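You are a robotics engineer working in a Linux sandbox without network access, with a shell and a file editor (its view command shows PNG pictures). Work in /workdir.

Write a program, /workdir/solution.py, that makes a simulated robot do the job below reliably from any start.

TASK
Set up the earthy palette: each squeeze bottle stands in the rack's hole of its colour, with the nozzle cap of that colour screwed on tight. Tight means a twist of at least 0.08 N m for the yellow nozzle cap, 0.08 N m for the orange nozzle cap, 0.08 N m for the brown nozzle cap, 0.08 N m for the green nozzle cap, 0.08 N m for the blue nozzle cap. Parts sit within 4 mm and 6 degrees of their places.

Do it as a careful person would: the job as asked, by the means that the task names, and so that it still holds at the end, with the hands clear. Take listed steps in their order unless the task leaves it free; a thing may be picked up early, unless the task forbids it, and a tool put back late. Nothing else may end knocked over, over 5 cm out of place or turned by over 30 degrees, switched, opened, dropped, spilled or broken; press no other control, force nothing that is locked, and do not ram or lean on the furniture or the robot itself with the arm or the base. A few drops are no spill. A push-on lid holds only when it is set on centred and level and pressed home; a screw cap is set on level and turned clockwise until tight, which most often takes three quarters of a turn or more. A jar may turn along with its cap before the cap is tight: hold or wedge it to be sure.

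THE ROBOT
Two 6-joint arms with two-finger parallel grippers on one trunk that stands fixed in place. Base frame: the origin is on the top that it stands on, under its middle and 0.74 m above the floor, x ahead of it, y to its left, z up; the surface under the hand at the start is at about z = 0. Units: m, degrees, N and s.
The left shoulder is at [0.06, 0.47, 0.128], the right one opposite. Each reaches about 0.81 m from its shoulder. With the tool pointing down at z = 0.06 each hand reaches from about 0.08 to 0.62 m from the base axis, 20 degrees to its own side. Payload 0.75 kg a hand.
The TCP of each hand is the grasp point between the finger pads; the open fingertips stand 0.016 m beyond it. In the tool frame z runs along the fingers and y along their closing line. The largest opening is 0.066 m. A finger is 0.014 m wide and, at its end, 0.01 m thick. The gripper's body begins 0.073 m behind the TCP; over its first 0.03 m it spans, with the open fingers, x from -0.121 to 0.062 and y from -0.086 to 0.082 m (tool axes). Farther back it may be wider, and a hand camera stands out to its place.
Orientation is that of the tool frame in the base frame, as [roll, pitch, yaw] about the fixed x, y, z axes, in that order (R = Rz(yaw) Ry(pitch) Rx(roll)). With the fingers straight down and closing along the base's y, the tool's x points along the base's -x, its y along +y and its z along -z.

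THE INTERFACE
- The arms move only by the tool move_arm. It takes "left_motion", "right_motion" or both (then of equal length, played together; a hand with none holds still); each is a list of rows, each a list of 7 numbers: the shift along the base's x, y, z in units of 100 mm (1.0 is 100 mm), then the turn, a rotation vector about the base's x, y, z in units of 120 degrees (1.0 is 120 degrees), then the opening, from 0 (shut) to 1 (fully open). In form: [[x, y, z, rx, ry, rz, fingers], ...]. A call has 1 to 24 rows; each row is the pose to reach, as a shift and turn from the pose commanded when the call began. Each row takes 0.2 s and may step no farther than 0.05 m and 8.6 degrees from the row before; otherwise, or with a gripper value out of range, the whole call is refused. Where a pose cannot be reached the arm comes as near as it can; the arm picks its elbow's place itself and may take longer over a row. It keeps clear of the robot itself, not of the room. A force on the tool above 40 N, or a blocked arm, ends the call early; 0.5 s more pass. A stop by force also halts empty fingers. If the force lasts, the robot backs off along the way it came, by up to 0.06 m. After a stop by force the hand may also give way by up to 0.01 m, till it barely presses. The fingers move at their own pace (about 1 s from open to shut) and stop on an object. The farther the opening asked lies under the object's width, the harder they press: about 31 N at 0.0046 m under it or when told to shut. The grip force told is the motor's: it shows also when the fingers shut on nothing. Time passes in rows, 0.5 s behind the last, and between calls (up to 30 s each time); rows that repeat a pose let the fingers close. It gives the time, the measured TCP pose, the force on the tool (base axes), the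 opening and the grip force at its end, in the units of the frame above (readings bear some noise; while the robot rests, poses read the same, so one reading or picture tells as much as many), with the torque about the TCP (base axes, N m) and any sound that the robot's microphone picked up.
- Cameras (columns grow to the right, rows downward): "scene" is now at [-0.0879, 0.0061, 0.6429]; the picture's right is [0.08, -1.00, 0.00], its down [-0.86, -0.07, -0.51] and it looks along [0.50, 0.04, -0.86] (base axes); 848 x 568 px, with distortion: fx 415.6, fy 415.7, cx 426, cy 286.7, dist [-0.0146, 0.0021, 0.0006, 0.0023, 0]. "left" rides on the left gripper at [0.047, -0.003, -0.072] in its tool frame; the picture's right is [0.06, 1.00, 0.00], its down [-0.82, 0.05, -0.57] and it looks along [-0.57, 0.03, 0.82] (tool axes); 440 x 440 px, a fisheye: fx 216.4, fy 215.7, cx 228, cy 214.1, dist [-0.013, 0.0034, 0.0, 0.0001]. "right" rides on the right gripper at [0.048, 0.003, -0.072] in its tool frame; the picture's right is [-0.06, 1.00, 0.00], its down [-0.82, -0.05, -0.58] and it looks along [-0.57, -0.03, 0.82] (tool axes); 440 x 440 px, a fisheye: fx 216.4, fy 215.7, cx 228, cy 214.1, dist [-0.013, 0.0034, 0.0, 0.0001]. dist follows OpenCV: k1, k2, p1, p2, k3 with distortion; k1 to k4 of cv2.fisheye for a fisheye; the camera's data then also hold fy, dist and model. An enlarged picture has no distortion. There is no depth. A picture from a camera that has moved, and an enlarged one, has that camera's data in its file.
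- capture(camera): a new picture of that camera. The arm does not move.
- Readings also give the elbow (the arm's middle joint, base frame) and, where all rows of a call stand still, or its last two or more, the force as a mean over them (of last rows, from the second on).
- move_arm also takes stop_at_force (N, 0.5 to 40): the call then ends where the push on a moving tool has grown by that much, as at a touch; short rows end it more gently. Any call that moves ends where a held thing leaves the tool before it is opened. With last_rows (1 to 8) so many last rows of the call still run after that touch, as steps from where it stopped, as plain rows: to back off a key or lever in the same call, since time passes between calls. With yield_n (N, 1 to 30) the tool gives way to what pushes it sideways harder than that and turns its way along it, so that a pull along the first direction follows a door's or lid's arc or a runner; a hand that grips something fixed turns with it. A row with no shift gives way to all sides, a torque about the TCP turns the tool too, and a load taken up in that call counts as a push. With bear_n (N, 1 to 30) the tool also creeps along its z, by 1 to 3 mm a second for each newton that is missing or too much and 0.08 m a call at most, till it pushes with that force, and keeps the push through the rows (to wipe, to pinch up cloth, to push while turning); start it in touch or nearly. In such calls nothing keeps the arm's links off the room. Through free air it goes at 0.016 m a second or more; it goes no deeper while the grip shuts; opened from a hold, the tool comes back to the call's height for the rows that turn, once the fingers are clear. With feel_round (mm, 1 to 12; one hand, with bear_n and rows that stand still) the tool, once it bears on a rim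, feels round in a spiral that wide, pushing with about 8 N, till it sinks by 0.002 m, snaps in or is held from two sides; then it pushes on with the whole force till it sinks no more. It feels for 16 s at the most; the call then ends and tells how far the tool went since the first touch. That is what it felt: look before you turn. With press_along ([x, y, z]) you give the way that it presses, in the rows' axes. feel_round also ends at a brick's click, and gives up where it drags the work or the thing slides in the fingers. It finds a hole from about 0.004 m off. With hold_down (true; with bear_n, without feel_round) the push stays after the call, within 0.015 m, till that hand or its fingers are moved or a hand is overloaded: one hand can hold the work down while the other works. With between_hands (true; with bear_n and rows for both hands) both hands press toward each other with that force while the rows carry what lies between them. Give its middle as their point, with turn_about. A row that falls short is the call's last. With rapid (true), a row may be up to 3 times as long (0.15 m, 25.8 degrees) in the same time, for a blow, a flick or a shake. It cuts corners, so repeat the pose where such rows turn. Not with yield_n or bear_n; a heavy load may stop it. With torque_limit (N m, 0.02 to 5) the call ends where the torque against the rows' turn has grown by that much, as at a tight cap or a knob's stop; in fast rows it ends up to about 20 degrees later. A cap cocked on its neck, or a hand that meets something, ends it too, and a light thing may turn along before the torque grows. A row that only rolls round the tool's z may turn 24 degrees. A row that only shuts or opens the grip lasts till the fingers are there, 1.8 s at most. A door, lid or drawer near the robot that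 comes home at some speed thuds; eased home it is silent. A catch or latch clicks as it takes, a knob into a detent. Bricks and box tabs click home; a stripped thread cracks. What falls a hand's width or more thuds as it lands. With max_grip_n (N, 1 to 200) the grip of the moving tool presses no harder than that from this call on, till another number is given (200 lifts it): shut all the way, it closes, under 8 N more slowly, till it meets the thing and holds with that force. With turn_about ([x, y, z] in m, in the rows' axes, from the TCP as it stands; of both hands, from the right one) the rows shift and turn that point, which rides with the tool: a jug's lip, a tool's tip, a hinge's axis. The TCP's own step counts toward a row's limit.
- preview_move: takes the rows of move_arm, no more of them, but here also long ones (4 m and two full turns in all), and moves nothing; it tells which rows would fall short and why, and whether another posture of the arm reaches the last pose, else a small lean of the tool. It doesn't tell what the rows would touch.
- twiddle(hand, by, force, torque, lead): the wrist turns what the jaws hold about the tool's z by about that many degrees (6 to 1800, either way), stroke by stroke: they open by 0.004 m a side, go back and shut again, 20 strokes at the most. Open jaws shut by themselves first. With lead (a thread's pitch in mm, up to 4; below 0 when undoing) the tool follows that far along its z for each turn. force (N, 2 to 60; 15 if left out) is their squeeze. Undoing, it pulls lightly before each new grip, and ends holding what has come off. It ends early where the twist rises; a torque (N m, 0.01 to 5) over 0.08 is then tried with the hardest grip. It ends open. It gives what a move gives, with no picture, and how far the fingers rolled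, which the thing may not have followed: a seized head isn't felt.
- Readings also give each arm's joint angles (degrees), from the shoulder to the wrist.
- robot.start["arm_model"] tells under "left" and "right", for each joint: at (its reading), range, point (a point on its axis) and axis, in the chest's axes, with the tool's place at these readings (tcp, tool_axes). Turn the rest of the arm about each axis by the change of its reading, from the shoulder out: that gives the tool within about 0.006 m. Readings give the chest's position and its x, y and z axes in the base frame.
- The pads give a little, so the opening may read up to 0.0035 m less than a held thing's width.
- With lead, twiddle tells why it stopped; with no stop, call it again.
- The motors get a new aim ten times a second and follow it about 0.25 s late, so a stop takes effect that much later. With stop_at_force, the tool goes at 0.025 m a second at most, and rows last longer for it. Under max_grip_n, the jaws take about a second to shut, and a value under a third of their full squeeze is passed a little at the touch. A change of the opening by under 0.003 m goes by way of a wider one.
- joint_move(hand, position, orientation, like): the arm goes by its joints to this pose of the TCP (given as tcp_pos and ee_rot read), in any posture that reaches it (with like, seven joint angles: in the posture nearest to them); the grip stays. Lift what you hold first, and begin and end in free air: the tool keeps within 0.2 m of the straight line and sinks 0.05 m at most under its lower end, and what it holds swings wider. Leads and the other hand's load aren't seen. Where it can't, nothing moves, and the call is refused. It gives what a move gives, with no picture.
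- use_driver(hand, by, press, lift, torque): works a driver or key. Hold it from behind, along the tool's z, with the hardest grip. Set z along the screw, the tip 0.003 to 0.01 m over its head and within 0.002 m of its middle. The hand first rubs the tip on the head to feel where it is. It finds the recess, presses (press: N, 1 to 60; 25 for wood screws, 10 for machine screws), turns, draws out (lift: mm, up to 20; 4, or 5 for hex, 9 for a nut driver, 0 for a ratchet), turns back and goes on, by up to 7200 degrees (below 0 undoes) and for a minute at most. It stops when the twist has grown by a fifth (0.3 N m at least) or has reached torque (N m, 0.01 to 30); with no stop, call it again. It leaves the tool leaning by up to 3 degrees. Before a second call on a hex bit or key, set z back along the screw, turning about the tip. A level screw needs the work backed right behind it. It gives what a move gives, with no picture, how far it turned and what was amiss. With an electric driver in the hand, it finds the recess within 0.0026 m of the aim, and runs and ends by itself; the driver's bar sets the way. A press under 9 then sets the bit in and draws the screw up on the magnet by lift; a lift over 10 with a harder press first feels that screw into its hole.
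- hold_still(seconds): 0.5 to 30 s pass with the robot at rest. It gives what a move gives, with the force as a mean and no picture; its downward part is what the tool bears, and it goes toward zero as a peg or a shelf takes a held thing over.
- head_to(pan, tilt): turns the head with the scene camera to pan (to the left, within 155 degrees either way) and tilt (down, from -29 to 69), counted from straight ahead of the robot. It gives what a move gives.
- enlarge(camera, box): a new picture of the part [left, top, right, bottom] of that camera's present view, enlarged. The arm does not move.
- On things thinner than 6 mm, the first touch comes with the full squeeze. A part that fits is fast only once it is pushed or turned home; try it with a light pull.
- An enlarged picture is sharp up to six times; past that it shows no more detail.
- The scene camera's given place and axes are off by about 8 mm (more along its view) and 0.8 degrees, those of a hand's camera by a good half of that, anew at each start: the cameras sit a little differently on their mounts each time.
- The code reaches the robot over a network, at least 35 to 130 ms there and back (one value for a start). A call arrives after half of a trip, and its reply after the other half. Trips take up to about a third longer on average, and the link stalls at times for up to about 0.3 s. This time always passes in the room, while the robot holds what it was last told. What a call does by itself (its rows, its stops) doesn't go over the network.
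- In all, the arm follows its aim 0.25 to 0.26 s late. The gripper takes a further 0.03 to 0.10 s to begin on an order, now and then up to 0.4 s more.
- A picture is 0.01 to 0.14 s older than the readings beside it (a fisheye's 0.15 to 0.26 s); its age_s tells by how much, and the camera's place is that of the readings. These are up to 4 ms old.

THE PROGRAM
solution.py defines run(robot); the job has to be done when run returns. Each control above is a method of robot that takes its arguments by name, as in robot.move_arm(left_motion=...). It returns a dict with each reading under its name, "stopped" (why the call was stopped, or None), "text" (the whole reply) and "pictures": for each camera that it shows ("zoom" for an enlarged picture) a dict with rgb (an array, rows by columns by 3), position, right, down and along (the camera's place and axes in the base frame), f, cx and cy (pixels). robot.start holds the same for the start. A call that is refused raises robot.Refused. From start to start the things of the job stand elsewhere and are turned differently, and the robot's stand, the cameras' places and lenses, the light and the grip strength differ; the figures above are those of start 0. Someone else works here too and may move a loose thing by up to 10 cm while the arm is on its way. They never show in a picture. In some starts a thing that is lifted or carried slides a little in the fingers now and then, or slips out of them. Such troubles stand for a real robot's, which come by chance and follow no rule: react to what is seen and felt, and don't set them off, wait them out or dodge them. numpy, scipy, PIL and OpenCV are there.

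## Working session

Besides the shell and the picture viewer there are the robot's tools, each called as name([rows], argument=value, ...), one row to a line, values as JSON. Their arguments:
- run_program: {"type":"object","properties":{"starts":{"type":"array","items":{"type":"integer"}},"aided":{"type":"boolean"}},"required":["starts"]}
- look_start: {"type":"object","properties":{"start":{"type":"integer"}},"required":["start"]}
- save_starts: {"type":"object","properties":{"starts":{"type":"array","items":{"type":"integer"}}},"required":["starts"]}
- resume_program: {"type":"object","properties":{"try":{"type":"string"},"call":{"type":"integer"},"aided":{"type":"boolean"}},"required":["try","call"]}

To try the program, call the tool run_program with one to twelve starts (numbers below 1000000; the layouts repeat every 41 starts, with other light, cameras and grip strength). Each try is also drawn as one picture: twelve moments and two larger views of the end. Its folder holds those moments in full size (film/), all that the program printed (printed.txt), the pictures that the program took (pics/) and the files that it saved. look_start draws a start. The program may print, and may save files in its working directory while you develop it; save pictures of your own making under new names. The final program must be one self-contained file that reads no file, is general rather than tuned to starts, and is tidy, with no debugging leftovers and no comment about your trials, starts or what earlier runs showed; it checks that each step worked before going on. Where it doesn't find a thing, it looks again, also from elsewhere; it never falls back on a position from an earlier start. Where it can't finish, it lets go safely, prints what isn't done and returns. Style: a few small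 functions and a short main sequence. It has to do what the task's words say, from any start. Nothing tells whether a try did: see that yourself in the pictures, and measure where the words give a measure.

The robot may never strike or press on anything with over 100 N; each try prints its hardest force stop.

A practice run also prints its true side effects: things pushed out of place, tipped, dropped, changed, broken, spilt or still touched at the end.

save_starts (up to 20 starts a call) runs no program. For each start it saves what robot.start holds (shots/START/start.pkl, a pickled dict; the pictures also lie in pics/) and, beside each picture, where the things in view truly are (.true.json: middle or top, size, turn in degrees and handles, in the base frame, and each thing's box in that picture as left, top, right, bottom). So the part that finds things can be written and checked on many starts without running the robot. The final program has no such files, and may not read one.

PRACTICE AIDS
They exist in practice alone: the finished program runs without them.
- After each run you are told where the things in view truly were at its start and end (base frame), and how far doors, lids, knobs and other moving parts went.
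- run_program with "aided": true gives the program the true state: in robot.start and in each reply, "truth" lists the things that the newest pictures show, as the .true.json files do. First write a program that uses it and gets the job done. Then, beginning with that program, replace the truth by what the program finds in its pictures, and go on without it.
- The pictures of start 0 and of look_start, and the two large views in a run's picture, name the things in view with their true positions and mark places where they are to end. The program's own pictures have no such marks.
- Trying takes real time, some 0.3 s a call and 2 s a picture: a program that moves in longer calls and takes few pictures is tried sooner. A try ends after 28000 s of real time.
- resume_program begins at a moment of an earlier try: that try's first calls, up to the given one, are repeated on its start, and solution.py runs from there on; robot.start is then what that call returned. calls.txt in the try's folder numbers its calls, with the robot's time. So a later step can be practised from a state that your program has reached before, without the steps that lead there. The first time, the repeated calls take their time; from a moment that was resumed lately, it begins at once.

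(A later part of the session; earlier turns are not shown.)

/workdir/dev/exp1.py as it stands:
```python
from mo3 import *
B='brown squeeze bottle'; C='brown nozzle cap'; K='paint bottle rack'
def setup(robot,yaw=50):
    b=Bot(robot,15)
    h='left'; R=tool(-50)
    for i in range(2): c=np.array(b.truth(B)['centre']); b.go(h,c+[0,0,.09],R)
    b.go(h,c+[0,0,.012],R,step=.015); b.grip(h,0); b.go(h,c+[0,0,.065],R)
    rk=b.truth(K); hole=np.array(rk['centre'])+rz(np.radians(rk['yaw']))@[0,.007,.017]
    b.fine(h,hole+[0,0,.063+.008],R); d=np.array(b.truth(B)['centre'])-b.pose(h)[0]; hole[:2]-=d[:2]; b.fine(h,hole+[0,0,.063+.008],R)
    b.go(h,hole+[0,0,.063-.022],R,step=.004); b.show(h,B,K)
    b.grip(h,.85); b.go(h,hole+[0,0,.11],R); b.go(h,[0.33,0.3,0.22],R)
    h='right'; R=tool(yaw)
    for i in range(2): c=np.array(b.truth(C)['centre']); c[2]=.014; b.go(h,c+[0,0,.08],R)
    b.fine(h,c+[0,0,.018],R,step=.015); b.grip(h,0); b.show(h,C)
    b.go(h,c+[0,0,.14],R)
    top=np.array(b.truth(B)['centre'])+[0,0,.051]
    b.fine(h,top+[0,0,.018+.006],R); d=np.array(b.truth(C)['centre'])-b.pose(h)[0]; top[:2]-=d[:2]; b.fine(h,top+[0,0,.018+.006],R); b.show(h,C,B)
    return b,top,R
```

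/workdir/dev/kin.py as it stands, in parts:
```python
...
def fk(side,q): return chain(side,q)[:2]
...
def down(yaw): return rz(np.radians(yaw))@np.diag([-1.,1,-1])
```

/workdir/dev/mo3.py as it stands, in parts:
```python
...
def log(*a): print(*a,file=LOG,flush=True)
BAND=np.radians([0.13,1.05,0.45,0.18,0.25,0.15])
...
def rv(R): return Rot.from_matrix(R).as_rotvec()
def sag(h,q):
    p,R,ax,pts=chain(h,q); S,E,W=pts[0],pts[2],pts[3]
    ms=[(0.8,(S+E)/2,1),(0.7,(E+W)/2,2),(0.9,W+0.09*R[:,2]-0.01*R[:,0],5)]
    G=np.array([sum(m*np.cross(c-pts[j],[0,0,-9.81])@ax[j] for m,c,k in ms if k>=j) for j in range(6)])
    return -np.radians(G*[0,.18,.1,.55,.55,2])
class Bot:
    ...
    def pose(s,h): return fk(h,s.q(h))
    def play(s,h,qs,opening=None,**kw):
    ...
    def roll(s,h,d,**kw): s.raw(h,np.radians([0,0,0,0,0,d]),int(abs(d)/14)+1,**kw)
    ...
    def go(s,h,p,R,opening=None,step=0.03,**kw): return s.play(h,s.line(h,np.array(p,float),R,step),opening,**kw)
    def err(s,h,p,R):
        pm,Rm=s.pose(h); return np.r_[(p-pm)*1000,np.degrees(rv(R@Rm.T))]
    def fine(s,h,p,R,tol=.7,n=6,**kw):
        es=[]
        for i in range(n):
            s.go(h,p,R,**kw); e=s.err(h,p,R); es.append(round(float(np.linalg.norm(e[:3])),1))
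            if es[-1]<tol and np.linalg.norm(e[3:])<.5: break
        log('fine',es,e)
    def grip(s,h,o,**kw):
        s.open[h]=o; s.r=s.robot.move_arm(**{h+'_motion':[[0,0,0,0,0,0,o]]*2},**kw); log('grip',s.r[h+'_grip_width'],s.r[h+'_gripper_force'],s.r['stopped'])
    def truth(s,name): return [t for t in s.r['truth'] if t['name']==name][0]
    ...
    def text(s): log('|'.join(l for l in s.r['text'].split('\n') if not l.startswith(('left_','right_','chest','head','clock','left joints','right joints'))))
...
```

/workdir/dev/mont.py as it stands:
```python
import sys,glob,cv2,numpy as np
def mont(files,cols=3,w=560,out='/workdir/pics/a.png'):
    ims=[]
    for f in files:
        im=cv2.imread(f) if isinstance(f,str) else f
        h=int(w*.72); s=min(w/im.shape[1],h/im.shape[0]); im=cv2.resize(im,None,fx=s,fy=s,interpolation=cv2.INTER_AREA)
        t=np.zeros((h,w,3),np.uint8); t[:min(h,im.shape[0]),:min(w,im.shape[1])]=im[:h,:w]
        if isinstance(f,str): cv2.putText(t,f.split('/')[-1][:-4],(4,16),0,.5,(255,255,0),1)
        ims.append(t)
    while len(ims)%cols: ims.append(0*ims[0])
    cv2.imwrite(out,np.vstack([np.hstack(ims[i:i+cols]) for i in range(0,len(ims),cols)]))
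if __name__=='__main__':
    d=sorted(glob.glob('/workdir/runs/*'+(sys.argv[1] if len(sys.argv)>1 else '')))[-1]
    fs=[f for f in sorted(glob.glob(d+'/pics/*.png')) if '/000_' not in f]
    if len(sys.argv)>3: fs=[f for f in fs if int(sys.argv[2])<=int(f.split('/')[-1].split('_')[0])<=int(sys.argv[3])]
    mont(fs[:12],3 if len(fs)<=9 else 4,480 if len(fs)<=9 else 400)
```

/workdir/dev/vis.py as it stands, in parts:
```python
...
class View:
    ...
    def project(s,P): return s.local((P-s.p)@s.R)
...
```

View /workdir/pics/a.png

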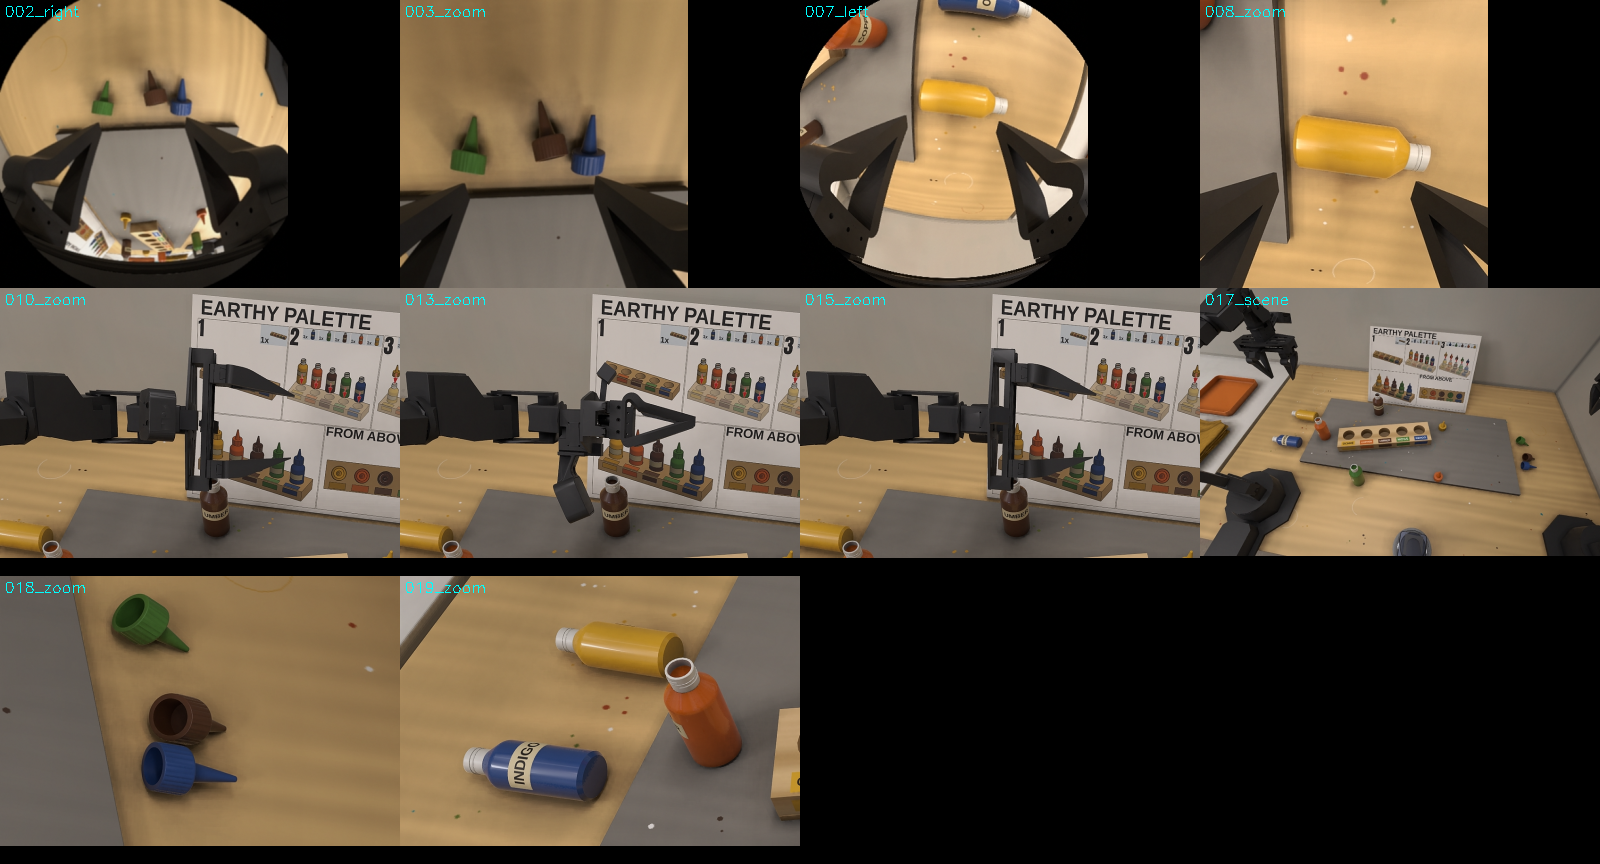

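```bash
cd /workdir && d=runs/019_start14; cat $d/pics/013_zoom.json; python - <<'EOF'
import cv2,json,numpy as np,sys
sys.path.insert(0,'/workdir/dev')
from mont import mont
d='/workdir/runs/019_start14/pics/'
ims=[]
for n in ('010','013'):
    im=cv2.imread(d+n+'_zoom.png'); im=(255*(im/255.)**.6).astype(np.uint8)
    im=im[90:530,0:680]
    ims.append(cv2.resize(im,None,fx=1.2,fy=1.2))
cv2.imwrite('/workdir/pics/a.png',np.hstack(ims))
EOF
```

```text
{"position": [-0.0791, 0.0143, 0.6539], "right": [0.1745, -0.9847, 0.0], "down": [-0.7706, -0.1366, -0.6225], "along": [0.6129, 0.1086, -0.7826], "f": 1188.5, "cx": 584.4, "cy": 570.0, "age_s": 0.049}
```

View /workdir/pics/a.png

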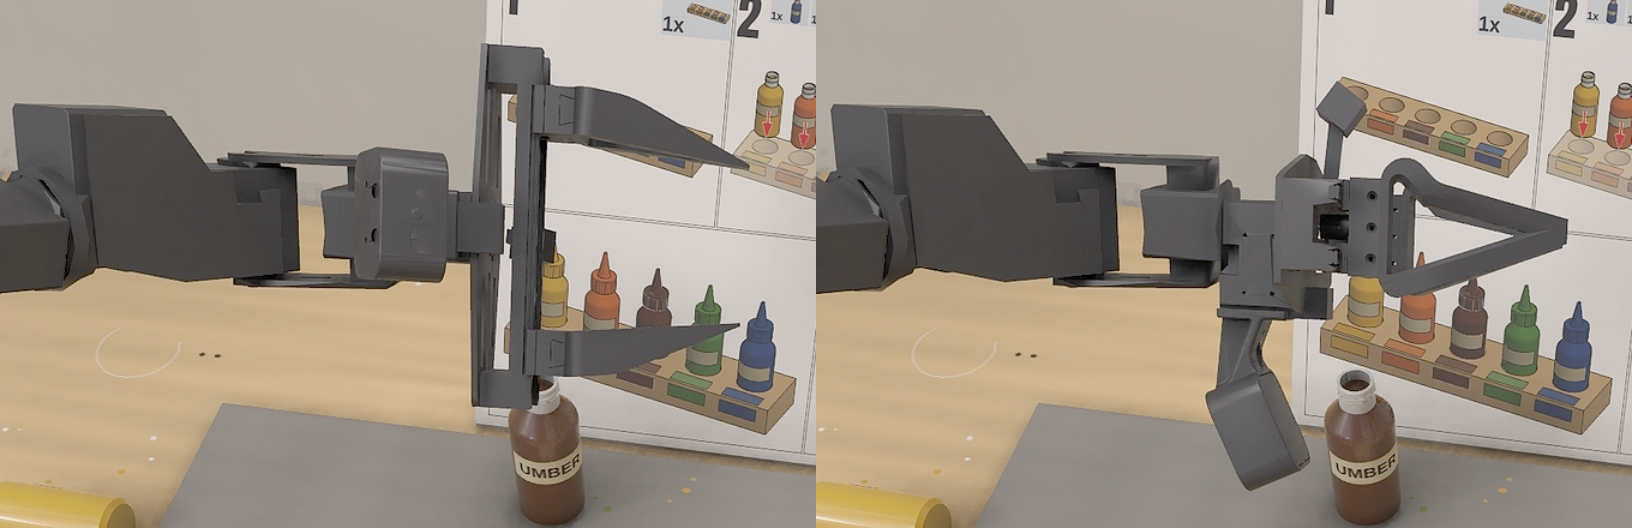

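```bash
cd /workdir
cat > dev/prof.py <<'EOF'
import json,cv2,numpy as np
from vis import *
from kin import *
np.set_printoptions(precision=2,suppress=True,linewidth=200)
def load(f):
    p=json.load(open(f+'.json')); p['rgb']=cv2.imread(f+'.png')[...,::-1].copy(); return View(p)
def outline(v,prof,o,ax):
    u=np.cross(ax,v.p-o); u/=np.linalg.norm(u); w=np.cross(u,ax); a=np.linspace(0,2*np.pi,72)
    return [v.project(o+h*ax+r*(np.cos(a)[:,None]*u+np.sin(a)[:,None]*w)) for h,r in prof]
d='/workdir/runs/019_start14/pics/'
def show(v,prof,o,ax,box,z):
    im=cv2.resize((255*(v.rgb[box[1]:box[3],box[0]:box[2],::-1]/255.)**.7).astype(np.uint8),None,fx=z,fy=z,interpolation=cv2.INTER_CUBIC)
    for c in outline(v,prof,o,ax):
        for q in ((c-box[:2]+.5)*z-.5): cv2.circle(im,(int(round(q[0])),int(round(q[1]))),1,(255,255,0),-1)
    return im
def ray(v,uv,z):
    r=v.R@np.r_[(np.array(uv)-v.c)/v.f,1]; return v.p+r*(z-v.p[2])/r[2]
if __name__=='__main__':
    ims=[]
    v=load(d+'008_zoom'); im=cv2.resize(v.rgb[150:300,130:370,::-1],None,fx=4,fy=4,interpolation=cv2.INTER_CUBIC); ims.append(im)
    v=load(d+'018_zoom'); im=cv2.resize((255*(v.rgb[230:480,270:520,::-1]/255.)**.6).astype(np.uint8),None,fx=2.4,fy=2.4,interpolation=cv2.INTER_CUBIC); ims.append(im)
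    cv2.imwrite('/workdir/pics/a.png',np.hstack(ims))
EOF
cd dev && python prof.py
```

```text
(no output)
```

View /workdir/pics/a.png

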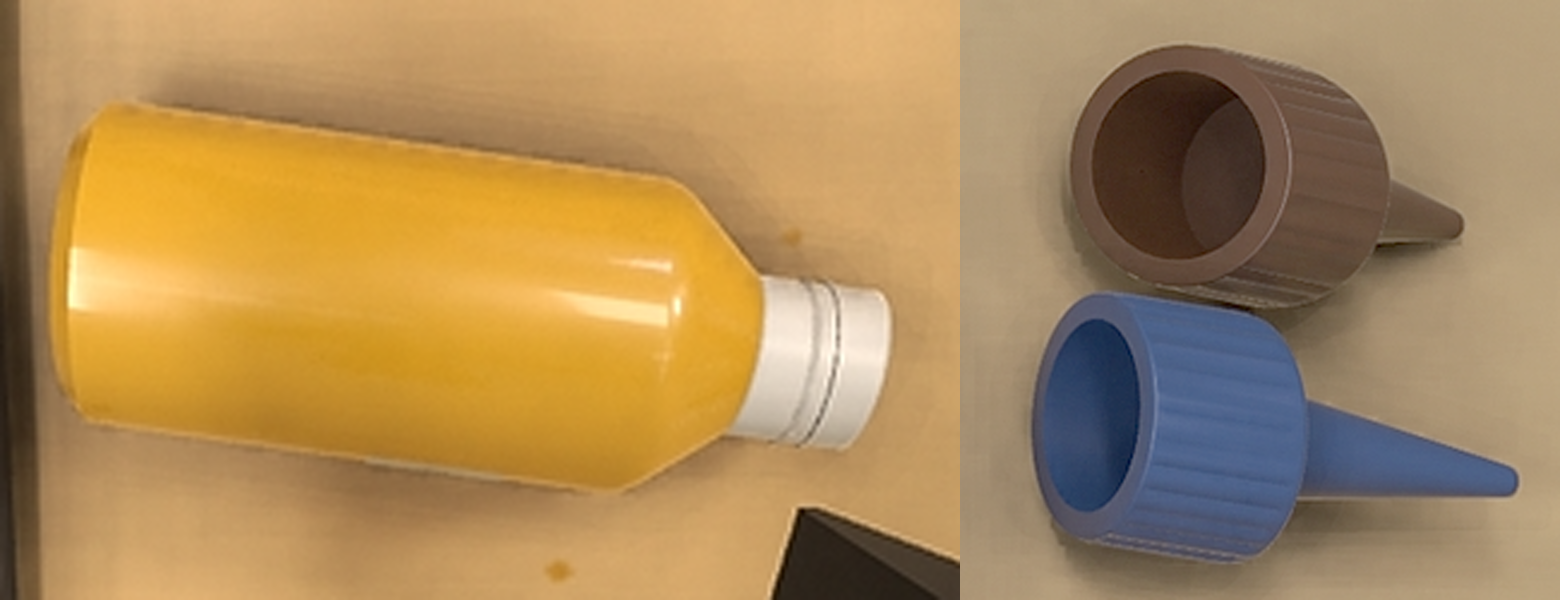

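```bash
cd /workdir && cat > solution.py <<'EOF'
import sys,time; sys.path.insert(0,'/workdir/dev')
from mo3 import *
def run(robot):
    b=Bot(robot,15); h='right'
    def rows(qs,**kw):
        p0,R0=fk(h,b.cmd[h]); rs=[]
        for q in qs:
            p,R=fk(h,q); rs.append([float(x) for x in (*((p-p0)*10),*(np.degrees(rv(R@R0.T))/120),1)])
        b.r=robot.move_arm(right_motion=rs,**kw); b.cmd[h]=qs[-1]
    b.go(h,[.3,-.05,.15],down(60)); c=b.cmd[h].copy()
    sg=np.array([1,1,1,1,1,1])
    for name,back,prof in (('all3',3*BAND,[1,1,.5,0]),('all3slow',3*BAND,[1,1,.6,.3,.15,.05,0,0]),('ap',4*BAND*[1,0,0,1,1,1],[1,1,.5,0]),('null',0*BAND,[0,0])):
        Q=[];P=[]; t0=time.time()
        for i in range(9):
            rows([c-back*k for k in prof]); Q.append(np.degrees(b.q(h)-b.off[h]-c)); P.append(b.pose(h)[0]*1000)
        log(name,'%.1fs'%(time.time()-t0),'mean',np.mean(Q[1:],0),'sd',np.std(Q[1:],0),'sd mm',np.std(P[1:],0)); log(np.array(Q).T[[0,1,2,4]])
EOF
```

```text
(no output)
```

run_program(starts=[15], aided=true)

```text
start 15: the program ran to its end; ended at 59 s after 39 calls; force stops 0; side effects: none; picture: runs/020_start15/film.png
truly, at the start (base frame, m): paint bottle rack middle [0.294, -0.021, 0.031], turned -91.0 degrees; yellow squeeze bottle middle [0.344, 0.29, 0.065], turned -134.0 degrees; orange squeeze bottle middle [0.153, 0.223, 0.065], turned -176.0 degrees; brown squeeze bottle middle [0.406, 0.087, 0.065], turned -61.0 degrees; green squeeze bottle middle [0.197, 0.4, 0.051], turned 36.0 degrees; blue squeeze bottle middle [0.161, 0.131, 0.065], turned -8.0 degrees; yellow nozzle cap middle [0.439, -0.037, 0.037], turned 60.0 degrees; orange nozzle cap middle [0.316, -0.312, 0.037], turned -153.0 degrees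; brown nozzle cap middle [0.428, -0.215, 0.037], turned 148.0 degrees; green nozzle cap middle [0.162, -0.204, 0.037], turned 66.0 degrees; blue nozzle cap middle [0.212, -0.359, 0.037], turned 37.0 degrees; bottle work board middle [0.301, -0.021, 0.007], turned -91.0 degrees; palette leaflet middle [0.577, -0.002, 0.133], turned -90.0 degrees
truly, at the end (base frame, m): paint bottle rack middle [0.294, -0.021, 0.031], turned -91.0 degrees; yellow squeeze bottle middle [0.344, 0.29, 0.065], turned -134.0 degrees; orange squeeze bottle middle [0.153, 0.223, 0.065], turned -176.0 degrees; brown squeeze bottle middle [0.406, 0.087, 0.065], turned -61.0 degrees; green squeeze bottle middle [0.197, 0.4, 0.051], turned 36.0 degrees; blue squeeze bottle middle [0.161, 0.131, 0.065], turned -8.0 degrees; yellow nozzle cap middle [0.439, -0.037, 0.037], turned 60.0 degrees; orange nozzle cap middle [0.316, -0.312, 0.037], turned -153.0 degrees; brown nozzle cap middle [0.428, -0.215, 0.037], turned 148.0 degrees; green nozzle cap middle [0.162, -0.204, 0.037], turned 66.0 degrees; blue nozzle cap middle [0.212, -0.359, 0.037], turned 37.0 degrees; bottle work board middle [0.301, -0.021, 0.007], turned -91.0 degrees; palette leaflet middle [0.577, -0.002, 0.133], turned -90.0 degrees
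```

```bash
cd /workdir && d=$(ls -d runs/* | tail -1); cat $d/log.txt
```

```text
all3 12.6s mean [-0.06  0.13  0.12 -0.19 -0.22 -0.05] sd [0.12 0.06 0.14 0.11 0.12 0.16] sd mm [0.79 0.51 0.53]
[[-0.13 -0.03  0.07 -0.29 -0.06 -0.04 -0.11 -0.13  0.14]
 [ 0.14 -0.01  0.15  0.14  0.14  0.19  0.11  0.14  0.21]
 [ 0.25  0.42 -0.01  0.    0.09 -0.03  0.16  0.12  0.23]
 [-0.25 -0.46 -0.08 -0.09 -0.21 -0.22 -0.13 -0.26 -0.28]]
all3slow 18.9s mean [-0.05  0.35  0.01 -0.2  -0.16  0.  ] sd [0.06 0.12 0.15 0.07 0.15 0.13] sd mm [0.51 0.25 0.53]
[[ 0.03  0.06 -0.04 -0.08 -0.06  0.02 -0.12 -0.08 -0.11]
 [ 0.32  0.3   0.2   0.56  0.37  0.18  0.41  0.36  0.45]
 [ 0.02 -0.05  0.15 -0.24  0.09  0.25  0.04 -0.1  -0.09]
 [-0.19 -0.07 -0.27  0.06 -0.05 -0.41 -0.28 -0.19 -0.04]]
ap 11.4s mean [-0.2   0.71  0.19 -0.2  -0.18 -0.12] sd [0.05 0.04 0.1  0.12 0.18 0.17] sd mm [0.37 0.46 0.76]
[[-0.14 -0.23 -0.13 -0.14 -0.25 -0.13 -0.23 -0.26 -0.22]
 [ 0.65  0.64  0.68  0.7   0.7   0.72  0.72  0.76  0.77]
 [-0.08  0.2   0.1   0.11  0.09  0.1   0.33  0.31  0.32]
 [-0.21 -0.47 -0.16  0.12 -0.07 -0.09 -0.09 -0.32 -0.38]]
null 9.2s mean [-0.16  0.79  0.35 -0.25 -0.31 -0.49] sd [0.01 0.01 0.03 0.   0.03 0.01] sd mm [0.18 0.1  0.13]
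[[-0.19 -0.18 -0.17 -0.17 -0.16 -0.16 -0.16 -0.15 -0.14]
 [ 0.78  0.78  0.78  0.78  0.79  0.81  0.8   0.78  0.78]
 [ 0.32  0.33  0.34  0.35  0.32  0.31  0.34  0.39  0.41]
 [-0.35 -0.35 -0.35 -0.35 -0.3  -0.28 -0.26 -0.29 -0.3 ]]
```

```bash
cd /workdir
cat > solution.py <<'EOF'
import sys,time; sys.path.insert(0,'/workdir/dev')
from exp1 import *
def run(robot):
    t0=time.time(); log('t0',t0)
    b,top,R=setup(robot,150); h='right'
    def rel(n,t): return (np.array(b.truth(n)['centre'])-t)*1000
    def neck(): return np.array(b.truth(B)['centre'])+[0,0,.051]
    d=np.array(b.truth(C)['centre'])-b.pose(h)[0]; d[2]=0; a=np.random.rand()*6.3
    for m in (4,3.5,3,3,2.5,2.5,2,2,1.5,1.5,1,1,0):
        a+=2.4; off=np.array([np.cos(a),np.sin(a),0])*m/1000
        H=neck(); b.go(h,H-d+off+[0,0,.018+.010],R,step=.008); b.fine(h,H-d+off+[0,0,.018+.005],R,n=2); r0=rel(C,H)
        b.go(h,H-d+off+[0,0,.018-.005],R,step=.003); r=rel(C,H); log('CAP',m,r0,r,'enc',(b.pose(h)[0]+d-H)[:2]*1000,b.truth(C)['tilt'],b.truth(B)['tilt'],'bottle moved',(neck()-H)*1000,'%.1f'%b.err(h,H-d+off+[0,0,.018-.005],R)[2])
        if r[2]<20.5: break
    b.show(h,C,B,K)
    b.grip(h,.6);b.go(h,neck()+[0,0,.1],R); log('real',time.time()-t0)
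EOF
```

```text
(no output)
```

run_program(starts=[15,15,15,15], aided=true)

```text
start 15: the program crashed; ended at 9 s after 7 calls; force stops 0; side effects: pb brown is still touched; picture: runs/021_start15/film.png
truly, at the start (base frame, m): paint bottle rack middle [0.294, -0.021, 0.031], turned -91.0 degrees; yellow squeeze bottle middle [0.344, 0.29, 0.065], turned -134.0 degrees; orange squeeze bottle middle [0.153, 0.223, 0.065], turned -176.0 degrees; brown squeeze bottle middle [0.406, 0.087, 0.065], turned -61.0 degrees; green squeeze bottle middle [0.197, 0.4, 0.051], turned 36.0 degrees; blue squeeze bottle middle [0.161, 0.131, 0.065], turned -8.0 degrees; yellow nozzle cap middle [0.439, -0.037, 0.037], turned 60.0 degrees; orange nozzle cap middle [0.316, -0.312, 0.037], turned -153.0 degrees; brown nozzle cap middle [0.428, -0.215, 0.037], turned 148.0 degrees; green nozzle cap middle [0.162, -0.204, 0.037], turned 66.0 degrees; blue nozzle cap middle [0.212, -0.359, 0.037], turned 37.0 degrees; bottle work board middle [0.301, -0.021, 0.007], turned -91.0 degrees; palette leaflet middle [0.577, -0.002, 0.133], turned -90.0 degrees
truly, at the end (base frame, m): paint bottle rack middle [0.294, -0.021, 0.031], turned -91.0 degrees; yellow squeeze bottle middle [0.344, 0.29, 0.065], turned -134.0 degrees; orange squeeze bottle middle [0.153, 0.223, 0.065], turned -176.0 degrees; brown squeeze bottle middle [0.404, 0.086, 0.065], turned -61.0 degrees; green squeeze bottle middle [0.197, 0.4, 0.051], turned 36.0 degrees; blue squeeze bottle middle [0.161, 0.131, 0.065], turned -8.0 degrees; yellow nozzle cap middle [0.439, -0.037, 0.037], turned 60.0 degrees; orange nozzle cap middle [0.316, -0.312, 0.037], turned -153.0 degrees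; brown nozzle cap middle [0.428, -0.215, 0.037], turned 148.0 degrees; green nozzle cap middle [0.162, -0.204, 0.037], turned 66.0 degrees; blue nozzle cap middle [0.212, -0.359, 0.037], turned 37.0 degrees; bottle work board middle [0.301, -0.021, 0.007], turned -91.0 degrees; palette leaflet middle [0.577, -0.002, 0.133], turned -90.0 degrees
Traceback (most recent call last):
  File "solution.py", line 5, in run
    b,top,R=setup(robot,150); h='right'
            ~~~~~^^^^^^^^^^^
  File "/workdir/dev/exp1.py", line 7, in setup
    b.go(h,c+[0,0,.012],R,step=.015); b.grip(h,0); b.go(h,c+[0,0,.065],R)
                                                   ~~~~^^^^^^^^^^^^^^^^^^
  File "/workdir/dev/mo3.py", line 50, in go
    def go(s,h,p,R,opening=None,step=0.03,**kw): return s.play(h,s.line(h,np.array(p,float),R,step),opening,**kw)
                                                        ~~~~~~^^^^^^^^^^^^^^^^^^^^^^^^^^^^^^^^^^^^^^^^^^^^^^^^^^^
  File "/workdir/dev/mo3.py", line 33, in play
    s.r=s.robot.move_arm(**{h+'_motion':rows},**kw); s.lag[h]=np.clip(q+lag-s.q(h),-BAND,BAND); s.cmd[h]=cmd
        ~~~~~~~~~~~~~~~~^^^^^^^^^^^^^^^^^^^^^^^^^^^
Refused: row 1 steps farther than a row can; nothing moved
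```

```bash
cd /workdir && ls -d runs/021*; for d in runs/021*; do grep -E '^(CAP|real|t0)' $d/log.txt; done
```

```text
runs/021_start15
t0 1797860850.2388003
```

```bash
cd /workdir && sed -i 's/opening=None,step=0.03,/opening=None,step=0.022,/' dev/mo3.py
```

```text
(no output)
```

run_program(starts=[15], aided=true)

```text
start 15: the program ran to its end; ended at 84 s after 72 calls; force stops 0; side effects: none; picture: runs/022_start15/film.png
truly, at the start (base frame, m): paint bottle rack middle [0.294, -0.021, 0.031], turned -91.0 degrees; yellow squeeze bottle middle [0.344, 0.29, 0.065], turned -134.0 degrees; orange squeeze bottle middle [0.153, 0.223, 0.065], turned -176.0 degrees; brown squeeze bottle middle [0.406, 0.087, 0.065], turned -61.0 degrees; green squeeze bottle middle [0.197, 0.4, 0.051], turned 36.0 degrees; blue squeeze bottle middle [0.161, 0.131, 0.065], turned -8.0 degrees; yellow nozzle cap middle [0.439, -0.037, 0.037], turned 60.0 degrees; orange nozzle cap middle [0.316, -0.312, 0.037], turned -153.0 degrees; brown nozzle cap middle [0.428, -0.215, 0.037], turned 148.0 degrees; green nozzle cap middle [0.162, -0.204, 0.037], turned 66.0 degrees; blue nozzle cap middle [0.212, -0.359, 0.037], turned 37.0 degrees; bottle work board middle [0.301, -0.021, 0.007], turned -91.0 degrees; palette leaflet middle [0.577, -0.002, 0.133], turned -90.0 degrees
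truly, at the end (base frame, m): paint bottle rack middle [0.294, -0.021, 0.031], turned -91.0 degrees; yellow squeeze bottle middle [0.344, 0.29, 0.065], turned -134.0 degrees; orange squeeze bottle middle [0.153, 0.223, 0.065], turned -176.0 degrees; brown squeeze bottle middle [0.302, -0.02, 0.073], turned -61.0 degrees; green squeeze bottle middle [0.197, 0.4, 0.051], turned 36.0 degrees; blue squeeze bottle middle [0.161, 0.131, 0.065], turned -8.0 degrees; yellow nozzle cap middle [0.439, -0.037, 0.037], turned 60.0 degrees; orange nozzle cap middle [0.316, -0.312, 0.037], turned -153.0 degrees; brown nozzle cap middle [0.302, -0.02, 0.139], turned 135.0 degrees; green nozzle cap middle [0.162, -0.204, 0.037], turned 66.0 degrees; blue nozzle cap middle [0.212, -0.359, 0.037], turned 37.0 degrees; bottle work board middle [0.301, -0.021, 0.007], turned -91.0 degrees; palette leaflet middle [0.577, -0.002, 0.133], turned -90.0 degrees
```

```bash
cd /workdir && for d in runs/022*; do grep -E '^(CAP|real|t0)' $d/log.txt; done
```

```text
t0 1797860927.1603982
CAP 4 [ 1. -5. 32.] [ 1. -3. 23.] enc [ 0.94 -2.58] 1 1 bottle moved [0. 0. 0.] -4.1
CAP 3.5 [ 3.  4. 26.] [ 2.  3. 23.] enc [2.14 3.37] 1 0 bottle moved [ 0. -1.  0.] -4.2
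CAP 3 [-3.  0. 29.] [-2. -1. 23.] enc [-1.58 -0.61] 1 1 bottle moved [1. 1. 0.] -4.1
CAP 3 [ 3. -2. 30.] [ 3. -2. 23.] enc [ 2.9 -1.3] 0 1 bottle moved [-1.  0.  0.] -4.3
CAP 2.5 [ 0.  2. 30.] [ 0.  2. 23.] enc [-0.65  2.38] 1 0 bottle moved [0. 0. 0.] -4.2
CAP 2.5 [ 0. -3. 29.] [ 0. -1. 23.] enc [-0.5  -1.12] 0 1 bottle moved [0. 0. 0.] -4.0
CAP 2 [ 2.  0. 23.] [ 3.  1. 17.] enc [2.96 1.2 ] 1 1 bottle moved [2. 1. 0.] -1.2
real 137.11600947380066
```

```bash
cd /workdir
cat > solution.py <<'EOF'
import sys,time; sys.path.insert(0,'/workdir/dev')
from exp1 import *
def run(robot):
    t0=time.time()
    b,top,R=setup(robot,20); h='right'
    def rel(n,t): return (np.array(b.truth(n)['centre'])-t)*1000
    def neck(): return np.array(b.truth(B)['centre'])+[0,0,.051]
    def path(poses):
        q=b.q(h); qs=[]
        for p,Rr in poses: q=ik(h,p,Rr,q); qs.append(q)
        b.play(h,qs)
    a=0
    for meth in 'cccccbbbbaaa':
        a+=2.4; off=np.array([np.cos(a),np.sin(a),0])*.002
        d=np.array(b.truth(C)['centre'])-b.pose(h)[0]; foot=d-[0,0,.023]
        H=neck(); T=H+off
        if meth=='c':
            ax=R[:,0]; low=np.cross(ax,[0,0,1.]); tl=lambda k: Rot.from_rotvec(ax*np.radians(10)*k).as_matrix()
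            P=lambda k,z:(T+low*.0015*k+[0,0,z]-tl(k)@foot,tl(k)@R)
            b.go(h,*P(1,.010)); b.fine(h,*P(1,.007),n=2); r0=rel(C,H)
            path([P(1,.003),P(1,0),P(1,-.002),P(1,-.003),P(.7,-.003),P(.4,-.004),P(.15,-.005),P(0,-.006),P(0,-.008)])
        else:
            b.go(h,T-foot+[0,0,.010],R); b.fine(h,T-foot+[0,0,.005],R,n=2); r0=rel(C,H)
            if meth=='b':
                path([(T-foot+[0,0,z],R) for z in (.002,0,-.002)]+[(T-foot+[.0025*min(1,i/8)*np.cos(i*.8),.0025*min(1,i/8)*np.sin(i*.8),-.003-i*.0001],rz(np.radians(-6*i))@R) for i in range(1,19)]+[(T-foot+[0,0,-.007],rz(np.radians(-108))@R)])
            else:
                b.r=robot.move_arm(right_motion=[[0,0,0,0,0,0,0]]*2,bear_n=4,feel_round=4); b.text()
        r=rel(C,neck()); log('CAP',meth,r0,r,'OK' if r[2]<20.5 else 'miss',b.truth(C)['tilt'],b.truth(B)['tilt'],'bottle moved',(neck()-H)*1000,b.r[h+'_contact_force'],b.r['clock'])
        if meth=='b': b.roll(h,-108)
        b.roll(h,-30); b.roll(h,30) if False else None
        b.r=robot.move_arm(right_motion=[[0,0,.1*i,0,0,0,0] for i in (1,2,3,4)]); log('   lifted',b.truth(C)['centre'],b.truth(B)['centre'],b.truth(C)['tilt'])
        if b.truth(B)['centre'][2]>.076: log('bottle came along'); break
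        q=ik(h,neck()-foot+[0,0,.02],R,b.q(h)); c=q-b.off[h]+sag(h,q); p,Rc=fk(h,c)
        b.r=robot.joint_move(hand=h,position=p.tolist(),orientation=Rot.from_matrix(Rc).as_euler('xyz',degrees=True).tolist()); b.cmd[h]=c; b.lag[h]=np.clip(q-b.q(h),-BAND,BAND)
    log('real',time.time()-t0)
EOF
```

```text
(no output)
```

run_program(starts=[15], aided=true)

```text
start 15: the program ran to its end; ended at 65 s after 52 calls; force stops 0; side effects: pb brown cap is still touched; picture: runs/023_start15/film.png
truly, at the start (base frame, m): paint bottle rack middle [0.294, -0.021, 0.031], turned -91.0 degrees; yellow squeeze bottle middle [0.344, 0.29, 0.065], turned -134.0 degrees; orange squeeze bottle middle [0.153, 0.223, 0.065], turned -176.0 degrees; brown squeeze bottle middle [0.406, 0.087, 0.065], turned -61.0 degrees; green squeeze bottle middle [0.197, 0.4, 0.051], turned 36.0 degrees; blue squeeze bottle middle [0.161, 0.131, 0.065], turned -8.0 degrees; yellow nozzle cap middle [0.439, -0.037, 0.037], turned 60.0 degrees; orange nozzle cap middle [0.316, -0.312, 0.037], turned -153.0 degrees; brown nozzle cap middle [0.428, -0.215, 0.037], turned 148.0 degrees; green nozzle cap middle [0.162, -0.204, 0.037], turned 66.0 degrees; blue nozzle cap middle [0.212, -0.359, 0.037], turned 37.0 degrees; bottle work board middle [0.301, -0.021, 0.007], turned -91.0 degrees; palette leaflet middle [0.577, -0.002, 0.133], turned -90.0 degrees
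truly, at the end (base frame, m): paint bottle rack middle [0.295, -0.023, 0.031], turned -91.0 degrees; yellow squeeze bottle middle [0.344, 0.29, 0.065], turned -134.0 degrees; orange squeeze bottle middle [0.153, 0.223, 0.065], turned -176.0 degrees; brown squeeze bottle middle [0.301, -0.023, 0.112], turned -32.0 degrees; green squeeze bottle middle [0.197, 0.4, 0.051], turned 36.0 degrees; blue squeeze bottle middle [0.161, 0.131, 0.065], turned -8.0 degrees; yellow nozzle cap middle [0.439, -0.037, 0.037], turned 60.0 degrees; orange nozzle cap middle [0.316, -0.312, 0.037], turned -153.0 degrees; brown nozzle cap middle [0.301, -0.024, 0.178], turned 179.0 degrees; green nozzle cap middle [0.162, -0.204, 0.037], turned 66.0 degrees; blue nozzle cap middle [0.212, -0.359, 0.037], turned 37.0 degrees; bottle work board middle [0.301, -0.021, 0.007], turned -91.0 degrees; palette leaflet middle [0.577, -0.002, 0.133], turned -90.0 degrees
```

```bash
cd /workdir && for d in runs/023*; do tail -n +11 $d/log.txt | grep -v ^fine; done
```

```text
   49.2 [300.02 -22.93 147.32] [2.9, 4.1, 5.9] [-0.25, 0.28, 0.03] 0.0273 ('brc', [0.302, -0.022, 0.151], 0, 148.0) ('brb', [0.302, -0.022, 0.073], 0, -61.0)
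CAP c [-3.  8. 29.] [-3.  3. 23.] miss 1 0 bottle moved [0. 0. 0.] [7.9, 16.4, 8.4] 54.1
   lifted [0.298, -0.019, 0.186] [0.302, -0.022, 0.073] 1
CAP c [-1.  3. 30.] [ 0. -1. 15.] OK 1 1 bottle moved [ 0. -2.  0.] [10.4, 18.3, 6.6] 62.1
   lifted [0.301, -0.024, 0.178] [0.301, -0.023, 0.112] 1
bottle came along
real 82.711252450943
```

```bash
cd /workdir && python - <<'EOF'
s=open('solution.py').read()
s=s.replace("for meth in 'cccccbbbbaaa':","for meth in 'abababcacbcc':")
s=s.replace("""        if meth=='b': b.roll(h,-108)
        b.roll(h,-30); b.roll(h,30) if False else None
""","""        if r[2]<20.5:
            z=b.pose(h)[1][:,2]
            b.r=robot.move_arm(right_motion=[[0,0,-.05,0,0,0,0],[0,0,-.1,0,0,0,0]]+[[0,0,-.1,*(-z*i/12),0] for i in range(1,7 if meth!='b' else 18)])
""").replace("[0,0,.1*i,0,0,0,0] for i in (1,2,3,4)","[0,0,.1*i,0,0,0,0] for i in (1,2,3,4,5)")
s=s.replace("[0,0,-.1,*(-z*i/12),0]","[0,0,-.1,*map(float,-z*i/15),0]")
s=s.replace("b.r=robot.move_arm(right_motion=[[0,0,0,0,0,0,0]]*2,bear_n=4,feel_round=4); b.text()","b.r=robot.move_arm(right_motion=[[0,0,0,0,0,0,0]]*2,bear_n=4,feel_round=4); log(b.r['stopped'],b.r['text'][:330].replace('\\n','|'))")
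open('solution.py','w').write(s)
EOF
```

```text
(no output)
```

run_program(starts=[15], aided=true)

```text
start 15: the program ran to its end; ended at 74 s after 46 calls; force stops 0; side effects: pb brown cap is still touched; picture: runs/024_start15/film.png
truly, at the start (base frame, m): paint bottle rack middle [0.294, -0.021, 0.031], turned -91.0 degrees; yellow squeeze bottle middle [0.344, 0.29, 0.065], turned -134.0 degrees; orange squeeze bottle middle [0.153, 0.223, 0.065], turned -176.0 degrees; brown squeeze bottle middle [0.406, 0.087, 0.065], turned -61.0 degrees; green squeeze bottle middle [0.197, 0.4, 0.051], turned 36.0 degrees; blue squeeze bottle middle [0.161, 0.131, 0.065], turned -8.0 degrees; yellow nozzle cap middle [0.439, -0.037, 0.037], turned 60.0 degrees; orange nozzle cap middle [0.316, -0.312, 0.037], turned -153.0 degrees; brown nozzle cap middle [0.428, -0.215, 0.037], turned 148.0 degrees; green nozzle cap middle [0.162, -0.204, 0.037], turned 66.0 degrees; blue nozzle cap middle [0.212, -0.359, 0.037], turned 37.0 degrees; bottle work board middle [0.301, -0.021, 0.007], turned -91.0 degrees; palette leaflet middle [0.577, -0.002, 0.133], turned -90.0 degrees
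truly, at the end (base frame, m): paint bottle rack middle [0.294, -0.02, 0.031], turned -91.0 degrees; yellow squeeze bottle middle [0.344, 0.29, 0.065], turned -134.0 degrees; orange squeeze bottle middle [0.153, 0.223, 0.065], turned -176.0 degrees; brown squeeze bottle middle [0.301, -0.026, 0.108], turned -12.0 degrees; green squeeze bottle middle [0.197, 0.4, 0.051], turned 36.0 degrees; blue squeeze bottle middle [0.161, 0.131, 0.065], turned -8.0 degrees; yellow nozzle cap middle [0.439, -0.037, 0.037], turned 60.0 degrees; orange nozzle cap middle [0.316, -0.312, 0.037], turned -153.0 degrees; brown nozzle cap middle [0.3, -0.029, 0.174], turned -160.0 degrees; green nozzle cap middle [0.162, -0.204, 0.037], turned 66.0 degrees; blue nozzle cap middle [0.212, -0.359, 0.037], turned 37.0 degrees; bottle work board middle [0.301, -0.021, 0.007], turned -91.0 degrees; palette leaflet middle [0.577, -0.002, 0.133], turned -90.0 degrees
```

```bash
cd /workdir && for d in runs/024*; do tail -n +11 $d/log.txt | grep -v ^fine; done
```

```text
   50.1 [301.73 -22.63 145.51] [11.0, 20.0, 4.3] [-0.31, 0.08, 0.0] 0.0273 ('brc', [0.302, -0.022, 0.149], 0, 148.0) ('brb', [0.302, -0.022, 0.073], 0, -61.0)
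None clock: 70.0|left_tcp_pos: [0.3326, 0.3019, 0.2245]|left_ee_rot: [178.0, -0.6, 128.2]|left_contact_force: [1.6, -0.6, -0.1]|left_mean force: [1.63, -1.63, -1.15]|left_ft_torque: [-0.03, -0.11, 0.01]|left_grip_width: 0.0561|left_gripper_force: 0.1|left_joint angles: [33.0, -7.5, 0.0, 99.2, -2.1, 88.3, -18.8]|left_elbow: [0.0779, 0
CAP a [-2.  1. 28.] [ 0. -3. 14.] OK 2 3 bottle moved [-1.  1.  1.] [8.5, 18.8, 10.3] 70.0
   lifted [0.3, -0.029, 0.174] [0.301, -0.026, 0.108] 3
bottle came along
real 125.07954692840576
```

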